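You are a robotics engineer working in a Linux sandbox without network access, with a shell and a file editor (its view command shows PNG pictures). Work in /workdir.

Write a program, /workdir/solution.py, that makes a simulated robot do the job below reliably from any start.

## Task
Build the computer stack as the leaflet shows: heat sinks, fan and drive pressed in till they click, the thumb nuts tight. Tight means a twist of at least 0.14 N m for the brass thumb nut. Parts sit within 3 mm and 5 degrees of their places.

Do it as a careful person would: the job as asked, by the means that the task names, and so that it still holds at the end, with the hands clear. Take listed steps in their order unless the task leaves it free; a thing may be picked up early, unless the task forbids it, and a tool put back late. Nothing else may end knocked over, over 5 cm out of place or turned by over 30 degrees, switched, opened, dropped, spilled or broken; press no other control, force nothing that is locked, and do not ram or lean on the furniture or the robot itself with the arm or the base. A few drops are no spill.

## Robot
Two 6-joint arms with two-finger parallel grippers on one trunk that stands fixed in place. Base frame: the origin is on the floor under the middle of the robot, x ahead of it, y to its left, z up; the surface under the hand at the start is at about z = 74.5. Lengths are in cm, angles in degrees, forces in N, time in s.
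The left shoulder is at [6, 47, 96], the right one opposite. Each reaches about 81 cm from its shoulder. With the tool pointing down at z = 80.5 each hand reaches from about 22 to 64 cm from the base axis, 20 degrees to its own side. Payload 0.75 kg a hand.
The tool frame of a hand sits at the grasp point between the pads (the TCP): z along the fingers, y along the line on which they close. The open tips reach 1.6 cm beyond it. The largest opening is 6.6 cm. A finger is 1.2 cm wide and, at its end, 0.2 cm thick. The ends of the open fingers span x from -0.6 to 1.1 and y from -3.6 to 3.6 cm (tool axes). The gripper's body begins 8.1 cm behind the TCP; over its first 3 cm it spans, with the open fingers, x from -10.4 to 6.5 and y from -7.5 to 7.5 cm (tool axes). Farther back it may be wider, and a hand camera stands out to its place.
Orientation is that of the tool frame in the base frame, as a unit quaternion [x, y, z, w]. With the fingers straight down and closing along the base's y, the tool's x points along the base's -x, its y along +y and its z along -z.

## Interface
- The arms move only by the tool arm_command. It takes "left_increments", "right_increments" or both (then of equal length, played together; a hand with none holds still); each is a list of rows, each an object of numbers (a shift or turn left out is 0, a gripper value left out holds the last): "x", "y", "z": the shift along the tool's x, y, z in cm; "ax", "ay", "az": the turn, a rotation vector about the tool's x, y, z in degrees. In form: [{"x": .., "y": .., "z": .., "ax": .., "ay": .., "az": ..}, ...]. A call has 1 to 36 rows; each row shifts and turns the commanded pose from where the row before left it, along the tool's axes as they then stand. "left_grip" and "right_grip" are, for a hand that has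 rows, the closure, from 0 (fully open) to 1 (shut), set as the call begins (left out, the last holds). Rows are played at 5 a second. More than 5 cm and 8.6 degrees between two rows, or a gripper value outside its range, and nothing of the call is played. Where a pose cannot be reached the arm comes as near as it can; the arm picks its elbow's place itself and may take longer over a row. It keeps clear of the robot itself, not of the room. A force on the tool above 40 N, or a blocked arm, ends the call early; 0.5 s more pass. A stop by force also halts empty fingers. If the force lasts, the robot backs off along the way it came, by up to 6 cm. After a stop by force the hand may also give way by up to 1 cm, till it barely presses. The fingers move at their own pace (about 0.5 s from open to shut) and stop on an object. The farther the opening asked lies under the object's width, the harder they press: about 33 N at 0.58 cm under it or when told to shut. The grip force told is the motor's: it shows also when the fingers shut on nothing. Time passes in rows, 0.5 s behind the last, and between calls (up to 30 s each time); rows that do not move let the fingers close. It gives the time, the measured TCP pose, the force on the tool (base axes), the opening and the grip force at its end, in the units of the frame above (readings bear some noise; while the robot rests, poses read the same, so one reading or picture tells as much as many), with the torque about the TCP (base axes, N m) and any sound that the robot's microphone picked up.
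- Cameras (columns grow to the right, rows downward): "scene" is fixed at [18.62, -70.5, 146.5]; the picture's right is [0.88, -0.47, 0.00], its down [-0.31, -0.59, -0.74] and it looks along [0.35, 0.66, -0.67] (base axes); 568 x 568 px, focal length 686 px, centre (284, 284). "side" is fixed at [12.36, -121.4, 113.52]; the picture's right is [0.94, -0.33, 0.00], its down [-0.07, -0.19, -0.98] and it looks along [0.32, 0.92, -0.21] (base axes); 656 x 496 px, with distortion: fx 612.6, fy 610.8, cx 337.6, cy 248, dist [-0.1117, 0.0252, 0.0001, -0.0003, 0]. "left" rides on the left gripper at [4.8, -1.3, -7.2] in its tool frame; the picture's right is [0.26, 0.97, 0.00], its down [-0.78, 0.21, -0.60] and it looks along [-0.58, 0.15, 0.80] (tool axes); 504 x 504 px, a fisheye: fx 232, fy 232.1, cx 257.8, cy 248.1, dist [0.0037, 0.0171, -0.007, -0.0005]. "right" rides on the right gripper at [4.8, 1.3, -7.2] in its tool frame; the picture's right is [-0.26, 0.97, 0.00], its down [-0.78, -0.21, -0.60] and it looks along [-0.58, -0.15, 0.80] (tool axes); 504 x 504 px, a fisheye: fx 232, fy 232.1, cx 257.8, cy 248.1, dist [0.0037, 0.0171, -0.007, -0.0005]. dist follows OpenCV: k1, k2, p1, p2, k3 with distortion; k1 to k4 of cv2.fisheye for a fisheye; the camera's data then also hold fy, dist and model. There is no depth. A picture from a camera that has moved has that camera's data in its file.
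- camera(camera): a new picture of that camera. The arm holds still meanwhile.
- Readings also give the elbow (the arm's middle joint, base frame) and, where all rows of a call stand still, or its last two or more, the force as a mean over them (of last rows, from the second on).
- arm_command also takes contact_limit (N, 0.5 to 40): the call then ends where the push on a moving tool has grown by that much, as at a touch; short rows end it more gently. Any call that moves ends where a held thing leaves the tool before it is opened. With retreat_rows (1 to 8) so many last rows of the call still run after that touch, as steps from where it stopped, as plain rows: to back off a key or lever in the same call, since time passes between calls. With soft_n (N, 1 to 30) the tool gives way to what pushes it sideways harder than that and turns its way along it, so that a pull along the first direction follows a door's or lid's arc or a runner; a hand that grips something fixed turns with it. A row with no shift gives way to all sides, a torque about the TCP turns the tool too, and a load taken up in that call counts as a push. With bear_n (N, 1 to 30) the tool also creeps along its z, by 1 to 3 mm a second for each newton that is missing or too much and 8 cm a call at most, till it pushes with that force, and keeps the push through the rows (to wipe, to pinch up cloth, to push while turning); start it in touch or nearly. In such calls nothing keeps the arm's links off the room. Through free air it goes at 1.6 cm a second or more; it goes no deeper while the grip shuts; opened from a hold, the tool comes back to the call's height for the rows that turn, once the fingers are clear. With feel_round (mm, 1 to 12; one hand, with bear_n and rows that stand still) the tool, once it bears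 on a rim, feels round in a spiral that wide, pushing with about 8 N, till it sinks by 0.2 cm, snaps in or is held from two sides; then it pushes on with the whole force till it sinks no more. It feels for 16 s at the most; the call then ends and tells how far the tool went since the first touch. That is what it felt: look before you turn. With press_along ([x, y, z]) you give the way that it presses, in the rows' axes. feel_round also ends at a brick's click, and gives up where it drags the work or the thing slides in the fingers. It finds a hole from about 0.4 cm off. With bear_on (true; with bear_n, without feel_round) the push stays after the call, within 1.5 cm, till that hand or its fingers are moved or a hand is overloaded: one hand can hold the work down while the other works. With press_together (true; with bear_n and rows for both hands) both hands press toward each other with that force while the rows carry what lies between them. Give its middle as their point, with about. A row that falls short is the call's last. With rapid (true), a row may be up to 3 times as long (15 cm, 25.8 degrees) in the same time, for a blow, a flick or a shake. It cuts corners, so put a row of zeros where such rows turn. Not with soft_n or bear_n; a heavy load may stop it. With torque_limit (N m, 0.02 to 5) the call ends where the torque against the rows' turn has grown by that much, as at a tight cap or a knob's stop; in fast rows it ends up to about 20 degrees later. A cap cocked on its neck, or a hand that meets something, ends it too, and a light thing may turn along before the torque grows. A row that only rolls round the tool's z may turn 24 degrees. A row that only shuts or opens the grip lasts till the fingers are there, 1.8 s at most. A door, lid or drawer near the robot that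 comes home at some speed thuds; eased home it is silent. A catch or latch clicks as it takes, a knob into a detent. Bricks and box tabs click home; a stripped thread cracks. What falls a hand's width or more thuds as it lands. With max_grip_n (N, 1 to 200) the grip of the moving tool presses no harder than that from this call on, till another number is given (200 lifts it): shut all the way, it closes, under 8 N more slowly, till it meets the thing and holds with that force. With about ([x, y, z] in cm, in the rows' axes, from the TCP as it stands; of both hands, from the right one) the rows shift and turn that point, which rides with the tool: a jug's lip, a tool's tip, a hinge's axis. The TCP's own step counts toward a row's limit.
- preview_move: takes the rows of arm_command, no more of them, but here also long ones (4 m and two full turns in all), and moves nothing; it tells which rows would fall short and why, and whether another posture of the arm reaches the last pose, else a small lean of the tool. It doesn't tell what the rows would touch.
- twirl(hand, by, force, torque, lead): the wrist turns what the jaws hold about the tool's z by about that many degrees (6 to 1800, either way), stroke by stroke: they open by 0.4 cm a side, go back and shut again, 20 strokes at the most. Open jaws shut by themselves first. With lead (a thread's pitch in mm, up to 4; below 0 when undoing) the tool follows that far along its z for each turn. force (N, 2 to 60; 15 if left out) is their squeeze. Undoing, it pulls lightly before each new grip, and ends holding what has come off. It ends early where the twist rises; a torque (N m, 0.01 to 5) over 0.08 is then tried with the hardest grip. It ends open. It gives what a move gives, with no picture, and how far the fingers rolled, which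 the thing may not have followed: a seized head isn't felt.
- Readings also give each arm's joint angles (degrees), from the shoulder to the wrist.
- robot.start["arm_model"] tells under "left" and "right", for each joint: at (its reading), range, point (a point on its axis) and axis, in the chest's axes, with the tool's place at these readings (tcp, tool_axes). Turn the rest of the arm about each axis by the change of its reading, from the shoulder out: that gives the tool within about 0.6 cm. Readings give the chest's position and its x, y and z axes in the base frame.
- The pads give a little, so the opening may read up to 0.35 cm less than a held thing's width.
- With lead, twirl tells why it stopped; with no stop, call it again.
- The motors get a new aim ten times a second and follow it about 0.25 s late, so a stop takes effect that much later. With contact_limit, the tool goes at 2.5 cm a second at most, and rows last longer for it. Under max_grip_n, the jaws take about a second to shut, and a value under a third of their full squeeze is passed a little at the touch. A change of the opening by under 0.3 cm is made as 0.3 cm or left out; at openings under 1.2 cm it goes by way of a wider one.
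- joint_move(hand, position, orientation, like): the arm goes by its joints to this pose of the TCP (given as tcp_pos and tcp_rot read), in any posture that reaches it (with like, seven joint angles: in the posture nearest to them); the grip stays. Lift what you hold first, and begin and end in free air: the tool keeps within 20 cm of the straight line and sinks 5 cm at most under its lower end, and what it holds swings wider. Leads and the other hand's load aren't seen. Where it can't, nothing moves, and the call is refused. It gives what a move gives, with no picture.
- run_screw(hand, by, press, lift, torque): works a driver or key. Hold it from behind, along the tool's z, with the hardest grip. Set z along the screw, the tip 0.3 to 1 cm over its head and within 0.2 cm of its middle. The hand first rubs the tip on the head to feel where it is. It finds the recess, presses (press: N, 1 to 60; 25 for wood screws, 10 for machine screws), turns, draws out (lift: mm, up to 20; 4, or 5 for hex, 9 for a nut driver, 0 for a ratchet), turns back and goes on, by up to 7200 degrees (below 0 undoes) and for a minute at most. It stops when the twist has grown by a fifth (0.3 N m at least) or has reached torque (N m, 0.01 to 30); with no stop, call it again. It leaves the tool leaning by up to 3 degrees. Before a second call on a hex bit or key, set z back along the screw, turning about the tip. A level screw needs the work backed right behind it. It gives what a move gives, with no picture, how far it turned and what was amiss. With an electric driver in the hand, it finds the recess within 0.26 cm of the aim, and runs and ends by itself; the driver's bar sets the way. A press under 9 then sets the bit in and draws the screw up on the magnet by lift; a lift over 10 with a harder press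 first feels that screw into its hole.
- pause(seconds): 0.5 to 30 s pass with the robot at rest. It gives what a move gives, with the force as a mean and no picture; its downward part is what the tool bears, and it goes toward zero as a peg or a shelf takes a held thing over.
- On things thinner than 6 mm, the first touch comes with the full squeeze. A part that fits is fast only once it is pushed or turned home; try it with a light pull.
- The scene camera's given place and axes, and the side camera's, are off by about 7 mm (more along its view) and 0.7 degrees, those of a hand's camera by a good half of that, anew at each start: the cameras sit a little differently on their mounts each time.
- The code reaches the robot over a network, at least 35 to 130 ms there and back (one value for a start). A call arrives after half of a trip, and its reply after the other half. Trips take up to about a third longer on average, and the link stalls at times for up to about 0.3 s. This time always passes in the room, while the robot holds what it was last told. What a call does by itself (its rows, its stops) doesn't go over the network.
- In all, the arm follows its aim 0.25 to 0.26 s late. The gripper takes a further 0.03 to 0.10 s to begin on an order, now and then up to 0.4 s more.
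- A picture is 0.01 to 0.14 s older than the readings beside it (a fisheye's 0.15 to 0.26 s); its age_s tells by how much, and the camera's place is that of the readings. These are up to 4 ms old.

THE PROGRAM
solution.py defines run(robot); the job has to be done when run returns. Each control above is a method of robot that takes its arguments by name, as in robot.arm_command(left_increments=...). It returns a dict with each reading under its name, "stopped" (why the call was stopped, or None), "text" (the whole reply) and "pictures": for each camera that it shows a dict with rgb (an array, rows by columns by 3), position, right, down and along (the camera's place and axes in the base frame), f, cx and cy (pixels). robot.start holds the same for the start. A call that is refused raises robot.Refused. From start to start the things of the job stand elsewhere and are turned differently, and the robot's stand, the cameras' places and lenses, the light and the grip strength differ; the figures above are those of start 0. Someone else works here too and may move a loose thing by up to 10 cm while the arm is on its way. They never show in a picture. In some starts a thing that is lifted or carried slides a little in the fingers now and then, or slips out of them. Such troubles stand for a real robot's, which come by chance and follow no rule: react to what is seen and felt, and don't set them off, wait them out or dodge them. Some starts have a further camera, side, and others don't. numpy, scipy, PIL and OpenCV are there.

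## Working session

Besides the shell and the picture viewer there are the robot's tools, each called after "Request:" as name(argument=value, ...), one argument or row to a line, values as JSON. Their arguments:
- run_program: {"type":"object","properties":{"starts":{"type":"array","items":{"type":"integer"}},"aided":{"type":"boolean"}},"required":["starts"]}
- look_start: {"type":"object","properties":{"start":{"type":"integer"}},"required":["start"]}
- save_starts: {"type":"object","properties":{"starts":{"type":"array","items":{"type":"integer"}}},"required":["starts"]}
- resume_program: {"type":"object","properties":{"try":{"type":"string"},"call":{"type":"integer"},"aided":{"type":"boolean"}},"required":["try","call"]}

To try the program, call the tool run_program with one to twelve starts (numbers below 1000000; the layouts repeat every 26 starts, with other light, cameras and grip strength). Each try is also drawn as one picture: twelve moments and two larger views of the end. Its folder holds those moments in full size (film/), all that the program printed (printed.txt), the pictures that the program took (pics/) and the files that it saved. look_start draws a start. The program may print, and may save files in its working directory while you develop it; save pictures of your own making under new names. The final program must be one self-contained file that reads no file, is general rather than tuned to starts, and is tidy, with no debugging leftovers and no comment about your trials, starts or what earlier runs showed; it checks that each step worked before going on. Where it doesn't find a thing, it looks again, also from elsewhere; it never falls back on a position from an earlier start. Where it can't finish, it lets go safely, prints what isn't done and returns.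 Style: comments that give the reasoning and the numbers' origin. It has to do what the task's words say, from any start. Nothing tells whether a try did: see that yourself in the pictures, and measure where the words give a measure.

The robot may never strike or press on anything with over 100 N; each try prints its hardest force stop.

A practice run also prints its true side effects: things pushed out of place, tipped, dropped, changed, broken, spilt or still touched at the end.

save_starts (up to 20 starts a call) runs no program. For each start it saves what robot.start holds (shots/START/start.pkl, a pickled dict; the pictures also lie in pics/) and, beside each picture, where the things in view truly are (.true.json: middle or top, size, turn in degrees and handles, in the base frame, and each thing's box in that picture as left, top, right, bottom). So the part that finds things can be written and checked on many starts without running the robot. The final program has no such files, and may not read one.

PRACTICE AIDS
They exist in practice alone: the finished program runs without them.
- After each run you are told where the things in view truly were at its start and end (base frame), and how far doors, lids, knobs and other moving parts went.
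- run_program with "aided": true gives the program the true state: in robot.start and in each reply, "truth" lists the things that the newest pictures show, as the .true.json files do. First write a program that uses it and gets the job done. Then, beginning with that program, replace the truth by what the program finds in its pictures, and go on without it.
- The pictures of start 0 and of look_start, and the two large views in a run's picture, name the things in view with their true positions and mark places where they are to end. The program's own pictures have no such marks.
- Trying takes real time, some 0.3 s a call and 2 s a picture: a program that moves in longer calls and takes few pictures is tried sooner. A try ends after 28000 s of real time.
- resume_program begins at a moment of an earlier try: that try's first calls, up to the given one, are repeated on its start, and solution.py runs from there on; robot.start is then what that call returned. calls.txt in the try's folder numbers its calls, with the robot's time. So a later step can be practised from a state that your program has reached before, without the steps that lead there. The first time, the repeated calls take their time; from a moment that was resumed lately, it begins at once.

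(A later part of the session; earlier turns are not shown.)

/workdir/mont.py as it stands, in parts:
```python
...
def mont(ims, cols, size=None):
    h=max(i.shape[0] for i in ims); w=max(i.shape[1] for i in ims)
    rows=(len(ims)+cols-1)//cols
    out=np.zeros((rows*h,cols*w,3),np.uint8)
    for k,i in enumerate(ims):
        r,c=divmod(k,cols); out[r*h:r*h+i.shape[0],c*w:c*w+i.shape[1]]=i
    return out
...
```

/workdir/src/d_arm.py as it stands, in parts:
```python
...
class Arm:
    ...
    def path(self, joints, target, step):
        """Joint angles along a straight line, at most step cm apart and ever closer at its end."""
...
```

Request:
run_program(
  starts=[2,17,21],
  aided=true,
)

```text
start 2: the program ran to its end; ended at 638 s after 396 calls; force stops 0; side effects: none; picture: runs/013_start2/film.png
truly, at the start (base frame, cm): stack frame middle [51.7, 20.3, 78.2], turned -93.0 degrees; main board middle [37.6, 51.3, 75.4], turned -93.0 degrees; add-on board middle [51.7, 39.1, 76.2], turned -86.0 degrees; vented top panel middle [60.9, 39.7, 75.8], turned -86.0 degrees; long spacer middle [37.8, 25.7, 76.0], turned 84.0 degrees; short spacer middle [54.0, -14.7, 75.6], turned 126.0 degrees; long spacer middle [33.5, -9.0, 76.0], turned 88.0 degrees; short spacer middle [64.8, 18.6, 75.6], turned 104.0 degrees; long spacer middle [41.0, 14.5, 76.0], turned -14.0 degrees; short spacer middle [40.5, 10.6, 75.6], turned -132.0 degrees; long spacer middle [52.4, 2.0, 76.6], turned 66.0 degrees; short spacer middle [55.4, 0.0, 76.2], turned 89.0 degrees; large heat sink middle [42.4, 29.0, 75.3], turned -112.0 degrees; small heat sink middle [31.7, 10.7, 75.2], turned 72.0 degrees; small fan middle [30.4, 32.0, 75.1], turned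 -68.0 degrees; finned drive middle [61.6, 11.7, 75.1], turned 26.0 degrees
truly, at the end (base frame, cm): stack frame middle [51.6, 22.4, 78.2], turned -97.0 degrees; main board middle [51.6, 22.4, 77.1], turned -96.0 degrees; add-on board middle [51.6, 22.4, 79.1], turned -97.0 degrees; vented top panel middle [60.9, 39.7, 75.8], turned -86.0 degrees; long spacer middle [50.1, 28.2, 77.1], turned 112.0 degrees; short spacer middle [54.0, -14.7, 75.6], turned 126.0 degrees; long spacer middle [53.1, 16.6, 77.1], turned 81.0 degrees; short spacer middle [64.8, 18.6, 75.6], turned 104.0 degrees; long spacer middle [48.7, 17.1, 77.1], turned 160.0 degrees; short spacer middle [40.5, 10.6, 75.6], turned -132.0 degrees; long spacer middle [54.4, 27.7, 77.1], turned -175.0 degrees; short spacer middle [55.4, 0.0, 76.2], turned 89.0 degrees; large heat sink middle [52.7, 23.3, 77.3], turned 174.0 degrees; small heat sink middle [51.4, 19.2, 77.3], turned 173.0 degrees; small fan middle [51.8, 24.7, 79.4], turned -6.0 degrees; finned drive middle [61.6, 11.7, 75.1], turned 26.0 degrees
137 t228 trouble not threaded
161 t257 trouble not threaded
217 t342 trouble the long spacer isn't where it was
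395 t631 trouble the drive can't be reached
395 t631 trouble the drive can't be reached
395 t631 trouble the drive can't be reached
not done: drive
calls 397 sim 638 real 501 cpu 104

start 17: the program ran to its end; ended at 1290 s after 727 calls; force stops 0; side effects: none; picture: runs/013_start17/film.png
truly, at the start (base frame, cm): stack frame middle [47.2, 8.6, 78.2], turned -168.0 degrees; main board middle [33.3, 21.3, 76.6], turned 158.0 degrees; add-on board middle [45.3, 23.2, 76.2], turned -86.0 degrees; vented top panel middle [54.5, 23.8, 75.8], turned -86.0 degrees; long spacer middle [27.4, 3.2, 76.0], turned -76.0 degrees; short spacer middle [43.5, -14.4, 75.6], turned 121.0 degrees; long spacer middle [66.3, -21.4, 76.0], turned -179.0 degrees; short spacer middle [58.2, 4.3, 75.6], turned 122.0 degrees; long spacer middle [52.7, -10.1, 76.0], turned 141.0 degrees; short spacer middle [29.5, -12.1, 75.6], turned 159.0 degrees; long spacer middle [60.2, -6.6, 76.0], turned 32.0 degrees; short spacer middle [56.3, -20.5, 75.6], turned 144.0 degrees; large heat sink middle [45.9, -8.9, 75.3], turned 155.0 degrees; small heat sink middle [40.7, 0.4, 75.2], turned 58.0 degrees; small fan middle [31.2, -20.5, 75.1], turned -1.0 degrees; finned drive middle [39.9, -5.4, 75.1], turned -130.0 degrees
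truly, at the end (base frame, cm): stack frame middle [42.0, 9.8, 78.2], turned -163.0 degrees; main board middle [42.0, 9.8, 77.1], turned -163.0 degrees; add-on board middle [42.0, 9.9, 79.1], turned -163.0 degrees; vented top panel middle [42.0, 9.8, 81.1], turned -163.0 degrees; long spacer middle [46.7, 13.5, 77.1], turned -43.0 degrees; short spacer middle [48.0, 9.3, 79.8], turned -178.0 degrees; long spacer middle [37.2, 6.2, 77.1], turned -162.0 degrees; short spacer middle [36.0, 10.4, 79.8], turned -61.0 degrees; long spacer middle [36.0, 10.4, 77.1], turned 54.0 degrees; short spacer middle [46.7, 13.5, 79.8], turned -107.0 degrees; long spacer middle [47.9, 9.4, 77.1], turned 45.0 degrees; short spacer middle [37.2, 6.2, 79.8], turned 77.0 degrees; large heat sink middle [43.2, 9.1, 77.3], turned -163.0 degrees; small heat sink middle [39.0, 8.7, 77.3], turned 106.0 degrees; small fan middle [44.2, 10.5, 79.3], turned 107.0 degrees; finned drive middle [39.5, 9.1, 79.3], turned -164.0 degrees
688 t1206 trouble the thumb nut isn't where it was
707 t1244 trouble the thumb nut isn't where it was
726 t1283 trouble the thumb nut isn't where it was
not done: thumb nut
calls 728 sim 1290 real 940 cpu 174

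start 21: the program ran to its end; ended at 1303 s after 759 calls; force stops 0; side effects: none; picture: runs/013_start21/film.png
truly, at the start (base frame, cm): stack frame middle [47.5, 13.3, 78.2], turned -98.0 degrees; main board middle [33.2, 41.8, 75.4], turned 178.0 degrees; add-on board middle [46.4, 33.5, 76.2], turned -90.0 degrees; vented top panel middle [55.6, 33.6, 75.8], turned -90.0 degrees; long spacer middle [61.2, 9.0, 76.0], turned 35.0 degrees; short spacer middle [35.5, -22.4, 75.6], turned -159.0 degrees; long spacer middle [60.7, -15.1, 76.0], turned 35.0 degrees; short spacer middle [63.0, -18.6, 75.6], turned -16.0 degrees; long spacer middle [32.9, -5.8, 76.0], turned -36.0 degrees; short spacer middle [30.3, -11.9, 75.6], turned -151.0 degrees; long spacer middle [46.3, 2.0, 76.0], turned 61.0 degrees; short spacer middle [35.7, -18.7, 75.6], turned 8.0 degrees; large heat sink middle [31.0, 17.5, 75.3], turned -165.0 degrees; small heat sink middle [53.5, -23.8, 75.2], turned 4.0 degrees; small fan middle [37.0, 16.5, 75.1], turned -101.0 degrees; finned drive middle [61.1, 13.7, 75.1], turned 77.0 degrees
truly, at the end (base frame, cm): stack frame middle [47.6, 15.8, 78.2], turned -106.0 degrees; main board middle [47.6, 15.9, 77.1], turned -106.0 degrees; add-on board middle [47.7, 15.8, 79.1], turned -106.0 degrees; vented top panel middle [47.6, 15.9, 81.1], turned -106.0 degrees; long spacer middle [51.2, 20.6, 77.1], turned 82.0 degrees; short spacer middle [51.3, 20.7, 79.8], turned -35.0 degrees; long spacer middle [48.2, 9.8, 77.1], turned 41.0 degrees; short spacer middle [48.1, 9.9, 79.8], turned -33.0 degrees; long spacer middle [47.1, 21.9, 77.1], turned 104.0 degrees; short spacer middle [47.0, 21.9, 79.8],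 turned -17.0 degrees; long spacer middle [44.0, 11.1, 77.1], turned -45.0 degrees; short spacer middle [43.9, 11.1, 79.8], turned -38.0 degrees; large heat sink middle [48.8, 16.5, 77.3], turned 74.0 degrees; small heat sink middle [46.9, 12.7, 77.3], turned 164.0 degrees; small fan middle [48.3, 18.0, 79.5], turned 74.0 degrees; finned drive middle [46.9, 13.2, 79.3], turned -106.0 degrees
175 t310 trouble not threaded
575 t942 trouble not threaded
599 t973 trouble not threaded
646 t1033 trouble the top panel slipped out of the fingers
697 t1126 trouble the thumb nut isn't where it was
708 t1140 trouble the thumb nut slipped out of the fingers
758 t1297 trouble the thumb nut isn't where it was
758 t1297 trouble the thumb nut can't be reached
758 t1297 trouble the thumb nut can't be reached
not done: thumb nut
calls 760 sim 1303 real 1064 cpu 163
```

```bash
cd /workdir; grep -v -E " (track|move|new) " runs/013_start17/notes.txt | cut -c1-170 | sed -n 1,75p
```

```text
32 t52 pull [-5.99  0.32  0.  ] [] 0.02 4.10
46 t107 grasp left main board [32.91 21.38 76.61] 0.01 0.21
50 t112 closed 1.49 1.40 [0.04 0.02 0.05][-0.   0.1 -0. ]
52 t114 load main board sup 0.73 exp 206 sur 0 (0.73 0.73) [0.   0.01 0.05][0.4 0.2 0.2] [ 1.28 -2.11  2.56]
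54 t117 load main board sup 0.67 exp 206 sur 0 (0.67 0.67) [0.01 0.01 0.02][ 0.3 -0.2 -0. ] [ 1.27 -2.11  2.57]
56 t121 seat main board 0.12
64 t130 settle 7 0.13 [ 0.12 -0.03 -0.01]
65 t131 gap main board 0.05 0.50
66 t132 gap main board 0.04 4
71 t138 check main board sup 0.87 exp 291 sur 0 [-0.04  0.06  0.  ][0.3 0.5 0. ]
74 t147 grasp right large heat sink [45.8  -8.83 75.29] 6.00 0.02
78 t153 closed 2.50 2.60 [-0.03  0.11  0.02][-0.2 -0.4 -0. ]
80 t154 load large heat sink sup 0.76 exp 55 sur 3 (0.76 0.78) [-0.05 -0.05 -0.09][-0.1  0.1 -0. ] [ 0.46 -0.05  2.33]
82 t157 load large heat sink sup 0.76 exp 55 sur 0 (0.76 0.76) [ 0.01 -0.   -0.01][ 0.1 -0.   0.1] [ 0.47 -0.05  2.32]
90 t173 grasp left large heat sink [31.99 -1.96 75.3 ] 0.00 0.01
94 t179 closed 2.50 2.60 [ 0.02 -0.    0.04][-0.1  0.1 -0.1]
96 t181 load large heat sink sup 0.61 exp 63 sur 1 (0.61 0.62) [ 0.08  0.02 -0.  ][ 0.2 -0.9  0.3] [0.41 0.01 2.45]
98 t184 load large heat sink sup 0.51 exp 63 sur 0 (0.51 0.51) [ 0.01 -0.01 -0.02][-0.1 -0.2  0. ] [0.4  0.   2.43]
98 t184 seat large heat sink 2.08
105 t192 settle 6 0.05 [-0.04 -0.03  0.06]
106 t194 gap large heat sink 0.27 0.50
107 t195 gap large heat sink 0.29 4
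108 t197 gap large heat sink 0.25 10
109 t198 call arm_command None heard: snap
109 t198 gap large heat sink 0.16 18
110 t199 gap large heat sink 0.15 26
115 t204 check large heat sink sup 0.64 exp 59 sur 1 [-0.01  0.05  0.15][-0.  -0.1  0.2]
118 t214 grasp right small heat sink [40.55  0.54 75.22] 6.81 8.00
122 t220 closed 1.30 1.40 [0.02 0.01 0.04][ 0.  0. -0.]
124 t221 load small heat sink sup 0.74 exp 21 sur 1 (0.74 0.76) [-0.07 -0.02 -0.03][ 0.   0.3 -0.2] [ 0.35 -0.02  2.29]
126 t223 load small heat sink sup 0.71 exp 21 sur 0 (0.71 0.71) [ 0.   -0.    0.01][ 0.1 -0.  -0.2] [ 0.35 -0.02  2.29]
134 t240 grasp left small heat sink [32.02 -0.01 75.2 ] 0.00 0.01
138 t246 closed 1.30 1.40 [0.04 0.01 0.11][ 0.   0.2 -0.1]
140 t247 load small heat sink sup 0.64 exp 25 sur 0 (0.64 0.65) [0.04 0.03 0.01][ 0.2 -0.4 -0.1] [0.34 0.02 2.26]
142 t251 load small heat sink sup 0.66 exp 24 sur 0 (0.66 0.69) [ 0.   -0.01 -0.01][ 0.1  0.5 -0.1] [0.36 0.01 2.24]
142 t251 seat small heat sink 4.52
147 t257 settle 4 0.04 [-0.01 -0.04  0.07]
148 t259 gap small heat sink 0.21 0.50
149 t260 gap small heat sink 0.10 4
150 t262 gap small heat sink 0.09 10
151 t263 gap small heat sink 0.02 18
152 t264 gap small heat sink -0.10 26
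157 t270 check small heat sink sup 0.80 exp 30 sur 1 [-0.09 -0.    0.09][ 0.3 -0.2 -0.7]
159 t273 grasp left long spacer [27.17  3.16 75.99] 0.00 0.08
163 t279 closed 1.26 1.40 [ 0.03 -0.    0.03][ 0.   0.1 -0.1]
165 t280 load long spacer sup 0.74 exp 34 sur 2 (0.74 0.76) [-0.05  0.04  0.  ][ 0.9 -0.4  0. ] [ 0.31 -0.01  3.43]
167 t284 load long spacer sup 0.57 exp 33 sur 0 (0.57 0.57) [-0.    0.02 -0.  ][0.  0.1 0. ] [0.31 0.   3.43]
167 t284 seat long spacer 1.62
175 t293 settle 7 0.23 [-0.18  0.11 -0.29]
176 t295 gap long spacer 5.54 6.27
178 t299 gap long spacer 0.20 4
183 t305 check long spacer sup 0.77 exp 44 sur 3 [-0.25  0.03 -0.06][-0.1 -0.2  0. ]
186 t316 grasp right long spacer [52.7  -9.97 75.98] 6.83 8.11
190 t321 closed 1.26 1.40 [-0.04 -0.04  0.03][-0.  -0.1  0.1]
192 t323 load long spacer sup 0.66 exp 34 sur 1 (0.66 0.67) [-0.08 -0.01 -0.  ][-0.1 -0.1  0. ] [ 0.57 -0.    3.36]
194 t326 load long spacer sup 0.74 exp 34 sur 0 (0.74 0.74) [-0.01 -0.    0.02][-0.  -0.1  0. ] [ 0.55 -0.    3.38]
202 t343 grasp left long spacer [32.08 -2.12 75.99] 0.00 0.06
206 t349 closed 1.26 1.40 [ 0.04 -0.05  0.14][-0.3  0.3 -0. ]
208 t351 load long spacer sup 0.55 exp 33 sur 0 (0.55 0.59) [0.04 0.02 0.03][ 0.4 -0.5  0. ] [ 0.27 -0.    3.24]
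210 t358 load long spacer sup 0.51 exp 32 sur 0 (0.51 0.53) [0.   0.01 0.01][0.1 0.  0. ] [0.27 0.   3.26]
210 t358 seat long spacer 1.94
218 t367 settle 7 0.12 [ 0.09 -0.06  0.06]
219 t370 gap long spacer 5.52 6.27
221 t374 gap long spacer -0.13 4
226 t379 check long spacer sup 0.77 exp 44 sur 3 [ 0.   -0.08 -0.21][ 0.2 -1.4  0. ]
229 t393 grasp right long spacer [60.21 -6.37 75.98] 9.91 38.07
233 t398 closed 1.28 1.40 [-0.04 -0.02 -0.  ][ 0.2 -0.1 -0.2]
235 t400 load long spacer sup 0.74 exp 43 sur 3 (0.74 0.75) [-0.15 -0.03 -0.02][-0.1  0.8  0.1] [ 1.6  -0.02  3.03]
237 t409 load long spacer sup 0.77 exp 43 sur 0 (0.77 0.78) [-0.01  0.    0.01][ 0.   0.2 -0. ] [ 1.6  -0.02  3.04]
245 t429 grasp left long spacer [31.96 -1.81 75.99] 0.00 0.08
249 t434 closed 1.28 1.40 [-0.04  0.01  0.02][-0.1 -0.2 -0. ]
251 t436 load long spacer sup 0.53 exp 35 sur 2 (0.53 0.56) [-0.06  0.03 -0.01][ 0.6 -0.7  0. ] [ 0.34 -0.01  3.4 ]
253 t440 load long spacer sup 0.61 exp 36 sur 0 (0.61 0.62) [-0.01  0.    0.01][0.3 0.2 0. ] [ 0.35 -0.02  3.41]
253 t440 seat long spacer 1.70
257 t445 settle 3 0.04 [ 0.01 -0.04  0.24]
```

View /workdir/runs/013_start17/film.png

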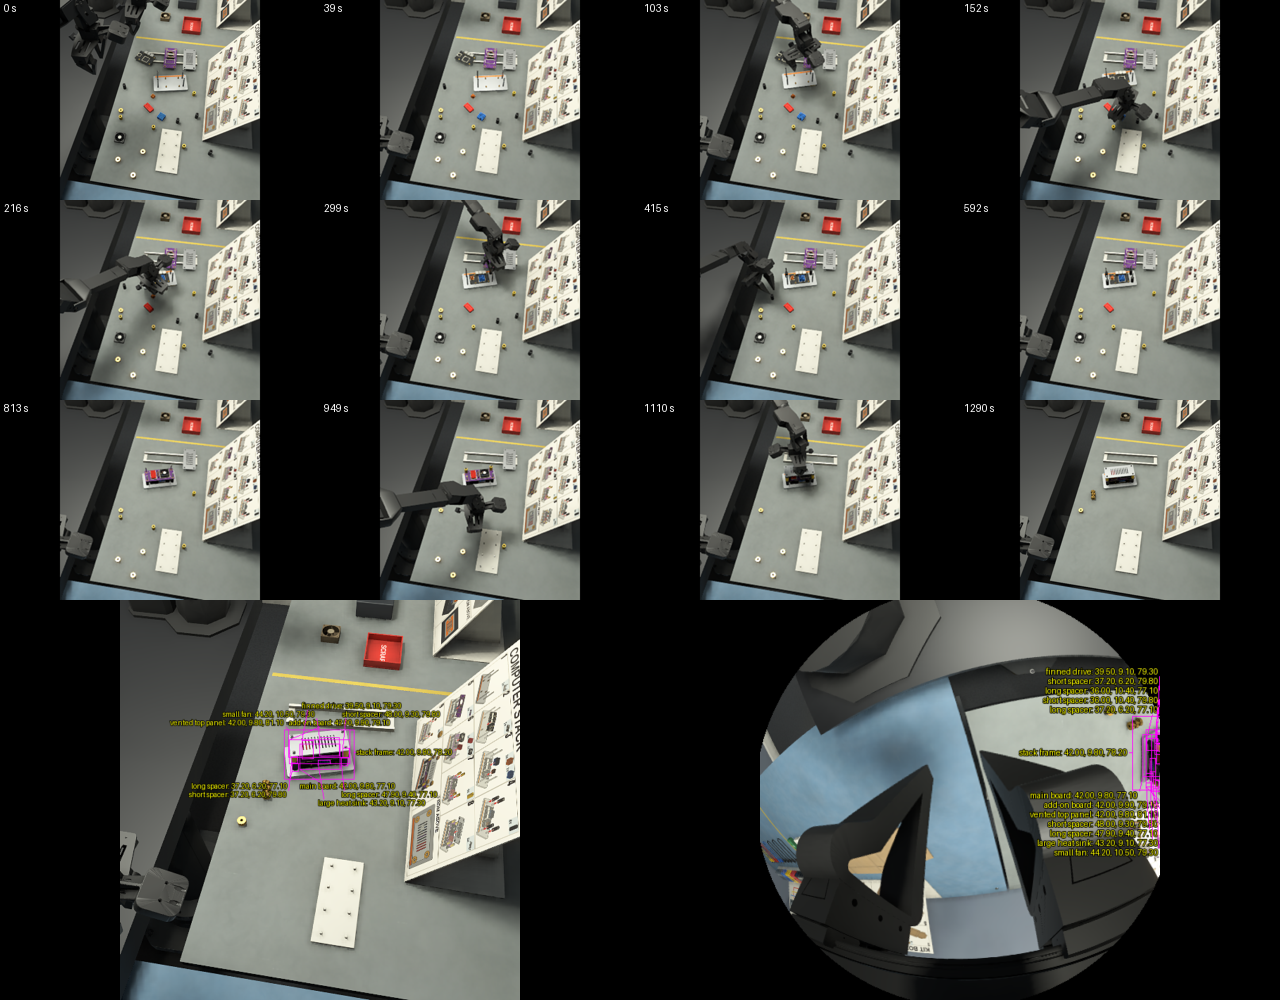

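```bash
cd /workdir; cat > dev/fm.py <<'E'
# fm.py cols glob...  -> montage of fits pictures
import sys,glob,cv2,numpy as np
from pathlib import Path
sys.path.insert(0,'/workdir'); from mont import mont
F=[f for g in sys.argv[2:] for f in sorted(glob.glob('/workdir/runs/'+g))]
c=int(sys.argv[1]); k=1500/c/300
cv2.imwrite('/workdir/v/a.png',mont([cv2.resize(cv2.imread(f),None,fx=min(k,1),fy=min(k,1),interpolation=cv2.INTER_AREA) for f in F[:c*6]],c)); print(len(F))
E
for s in 2 17 21; do echo == $s; grep -E "heard|gap (large|small|fan|drive)" runs/013_start$s/notes.txt | awk '{$1="";$2="";printf "%s;", $0}' | sed 's/ gap //g; s/ heat sink//g; s/call arm_command None//g'; echo; grep -E " settle" runs/013_start$s/notes.txt | awk '{printf "%s/%s ", $4,$5}'; echo; grep -E "closed|grasp" runs/013_start$s/notes.txt | grep -A1 "thumb" | grep closed | awk '{printf "%s ", $4}'; done; python3 dev/fm.py 7 '013_start17/fits/*thumb*' '013_start21/fits/*thumb*'
```

```text
== 2
 large 0.36 0.50; large 0.35 4; large 0.34 10;   heard: snap; large 0.24 18; large 0.24 26; small 0.24 0.50; small 0.21 4; small 0.14 10; small 0.13 18; small 0.04 26; fan 0.04 0.40; fan 0.06 4; fan 0.03 10; fan 0.02 18;   heard: snap; fan -0.03 26;
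7/0.08 2/0.02 2/0.04 7/0.10 4/0.02 5/0.04 2/0.05 7/0.10 2/0.04 3/0.07 2/0.03 7/0.07 
== 17
 large 0.27 0.50; large 0.29 4; large 0.25 10;   heard: snap; large 0.16 18; large 0.15 26; small 0.21 0.50; small 0.10 4; small 0.09 10; small 0.02 18; small -0.10 26; fan 0.10 0.40; fan 0.10 4; fan 0.09 10; fan 0.05 18;   heard: snap; fan -0.07 26; drive 0.18 0.40; drive 0.01 4; drive -0.02 10; drive -0.04 18;   heard: snap; drive -0.14 26;
7/0.13 6/0.05 4/0.04 7/0.23 7/0.12 3/0.04 5/0.05 2/0.08 2/0.05 5/0.04 2/0.03 3/0.03 3/0.03 7/0.07 3/0.02 3/0.08 7/0.14 
1.78 1.78 1.78 == 21
 large 0.56 0.50; large 0.53 4; large 0.51 10; large 0.51 18; large 0.51 26;   heard: snap; small 0.31 0.50; small 0.26 4; small 0.24 10; small 0.12 18; small -0.06 26; fan 0.06 0.40; fan 0.07 4; fan 0.05 10; fan 0.06 18; fan 0.05 26; drive 0.12 0.40; drive 0.05 4; drive -0.12 10; drive -0.12 18;   heard: snap; drive -0.28 26;
2/0.04 7/0.07 7/0.11 6/0.02 2/0.02 2/0.04 7/0.09 7/0.09 2/0.06 5/0.02 3/0.03 2/0.05 6/0.02 7/0.09 4/0.04 6/0.03 4/0.03 7/0.13 2/0.06 2/0.07 5/0.04 2/0.03 
1.75 1.75 27
```

View /workdir/v/a.png

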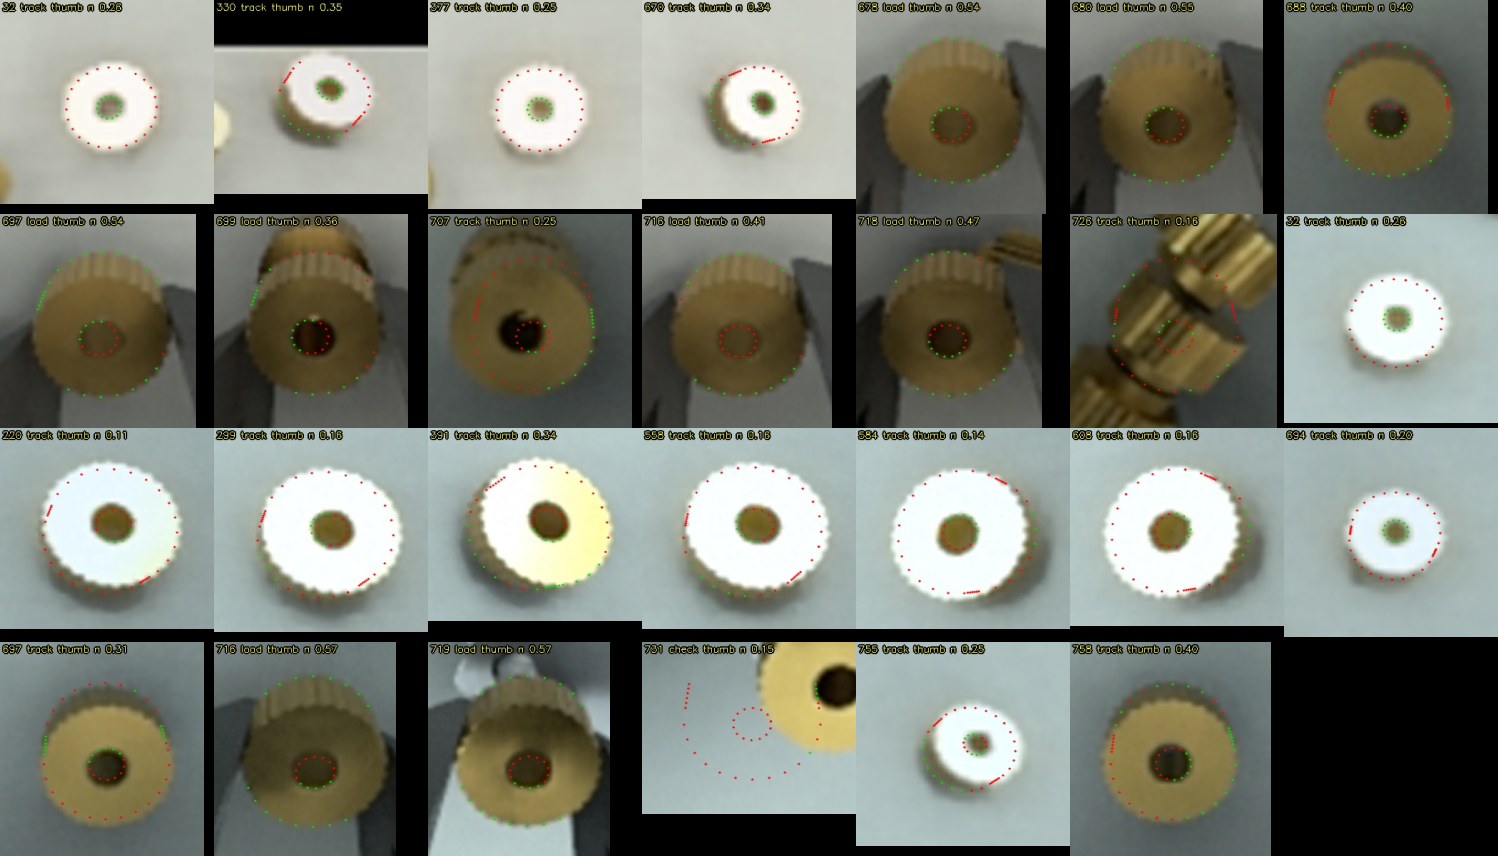

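```bash
cd /workdir; wc -l src/*.py dev/*.py
```

```text
    97 src/a_geometry.py
   378 src/b_picture.py
   166 src/c_models.py
   225 src/d_arm.py
   140 src/e_map.py
   204 src/f_finder.py
   206 src/g_scene.py
   218 src/h_plan.py
   194 src/i_hands.py
   165 src/j_job.py
    17 dev/an1.py
    15 dev/an10.py
    31 dev/an11.py
    14 dev/an12.py
    27 dev/an9.py
    33 dev/an9b.py
    77 dev/core.py
     7 dev/fm.py
    29 dev/geo.py
    47 dev/geo_boards.py
    53 dev/geo_finger.py
    24 dev/geo_frame.py
    35 dev/harness.py
    11 dev/lay.py
    47 dev/pnp0.py
    11 dev/rec.py
     9 dev/rect.py
    10 dev/show.py
    25 dev/t1.py
    31 dev/t2.py
    13 dev/t3.py
     8 dev/t4.py
    87 dev/xlib.py
    11 dev/zoom.py
  2665 total
```

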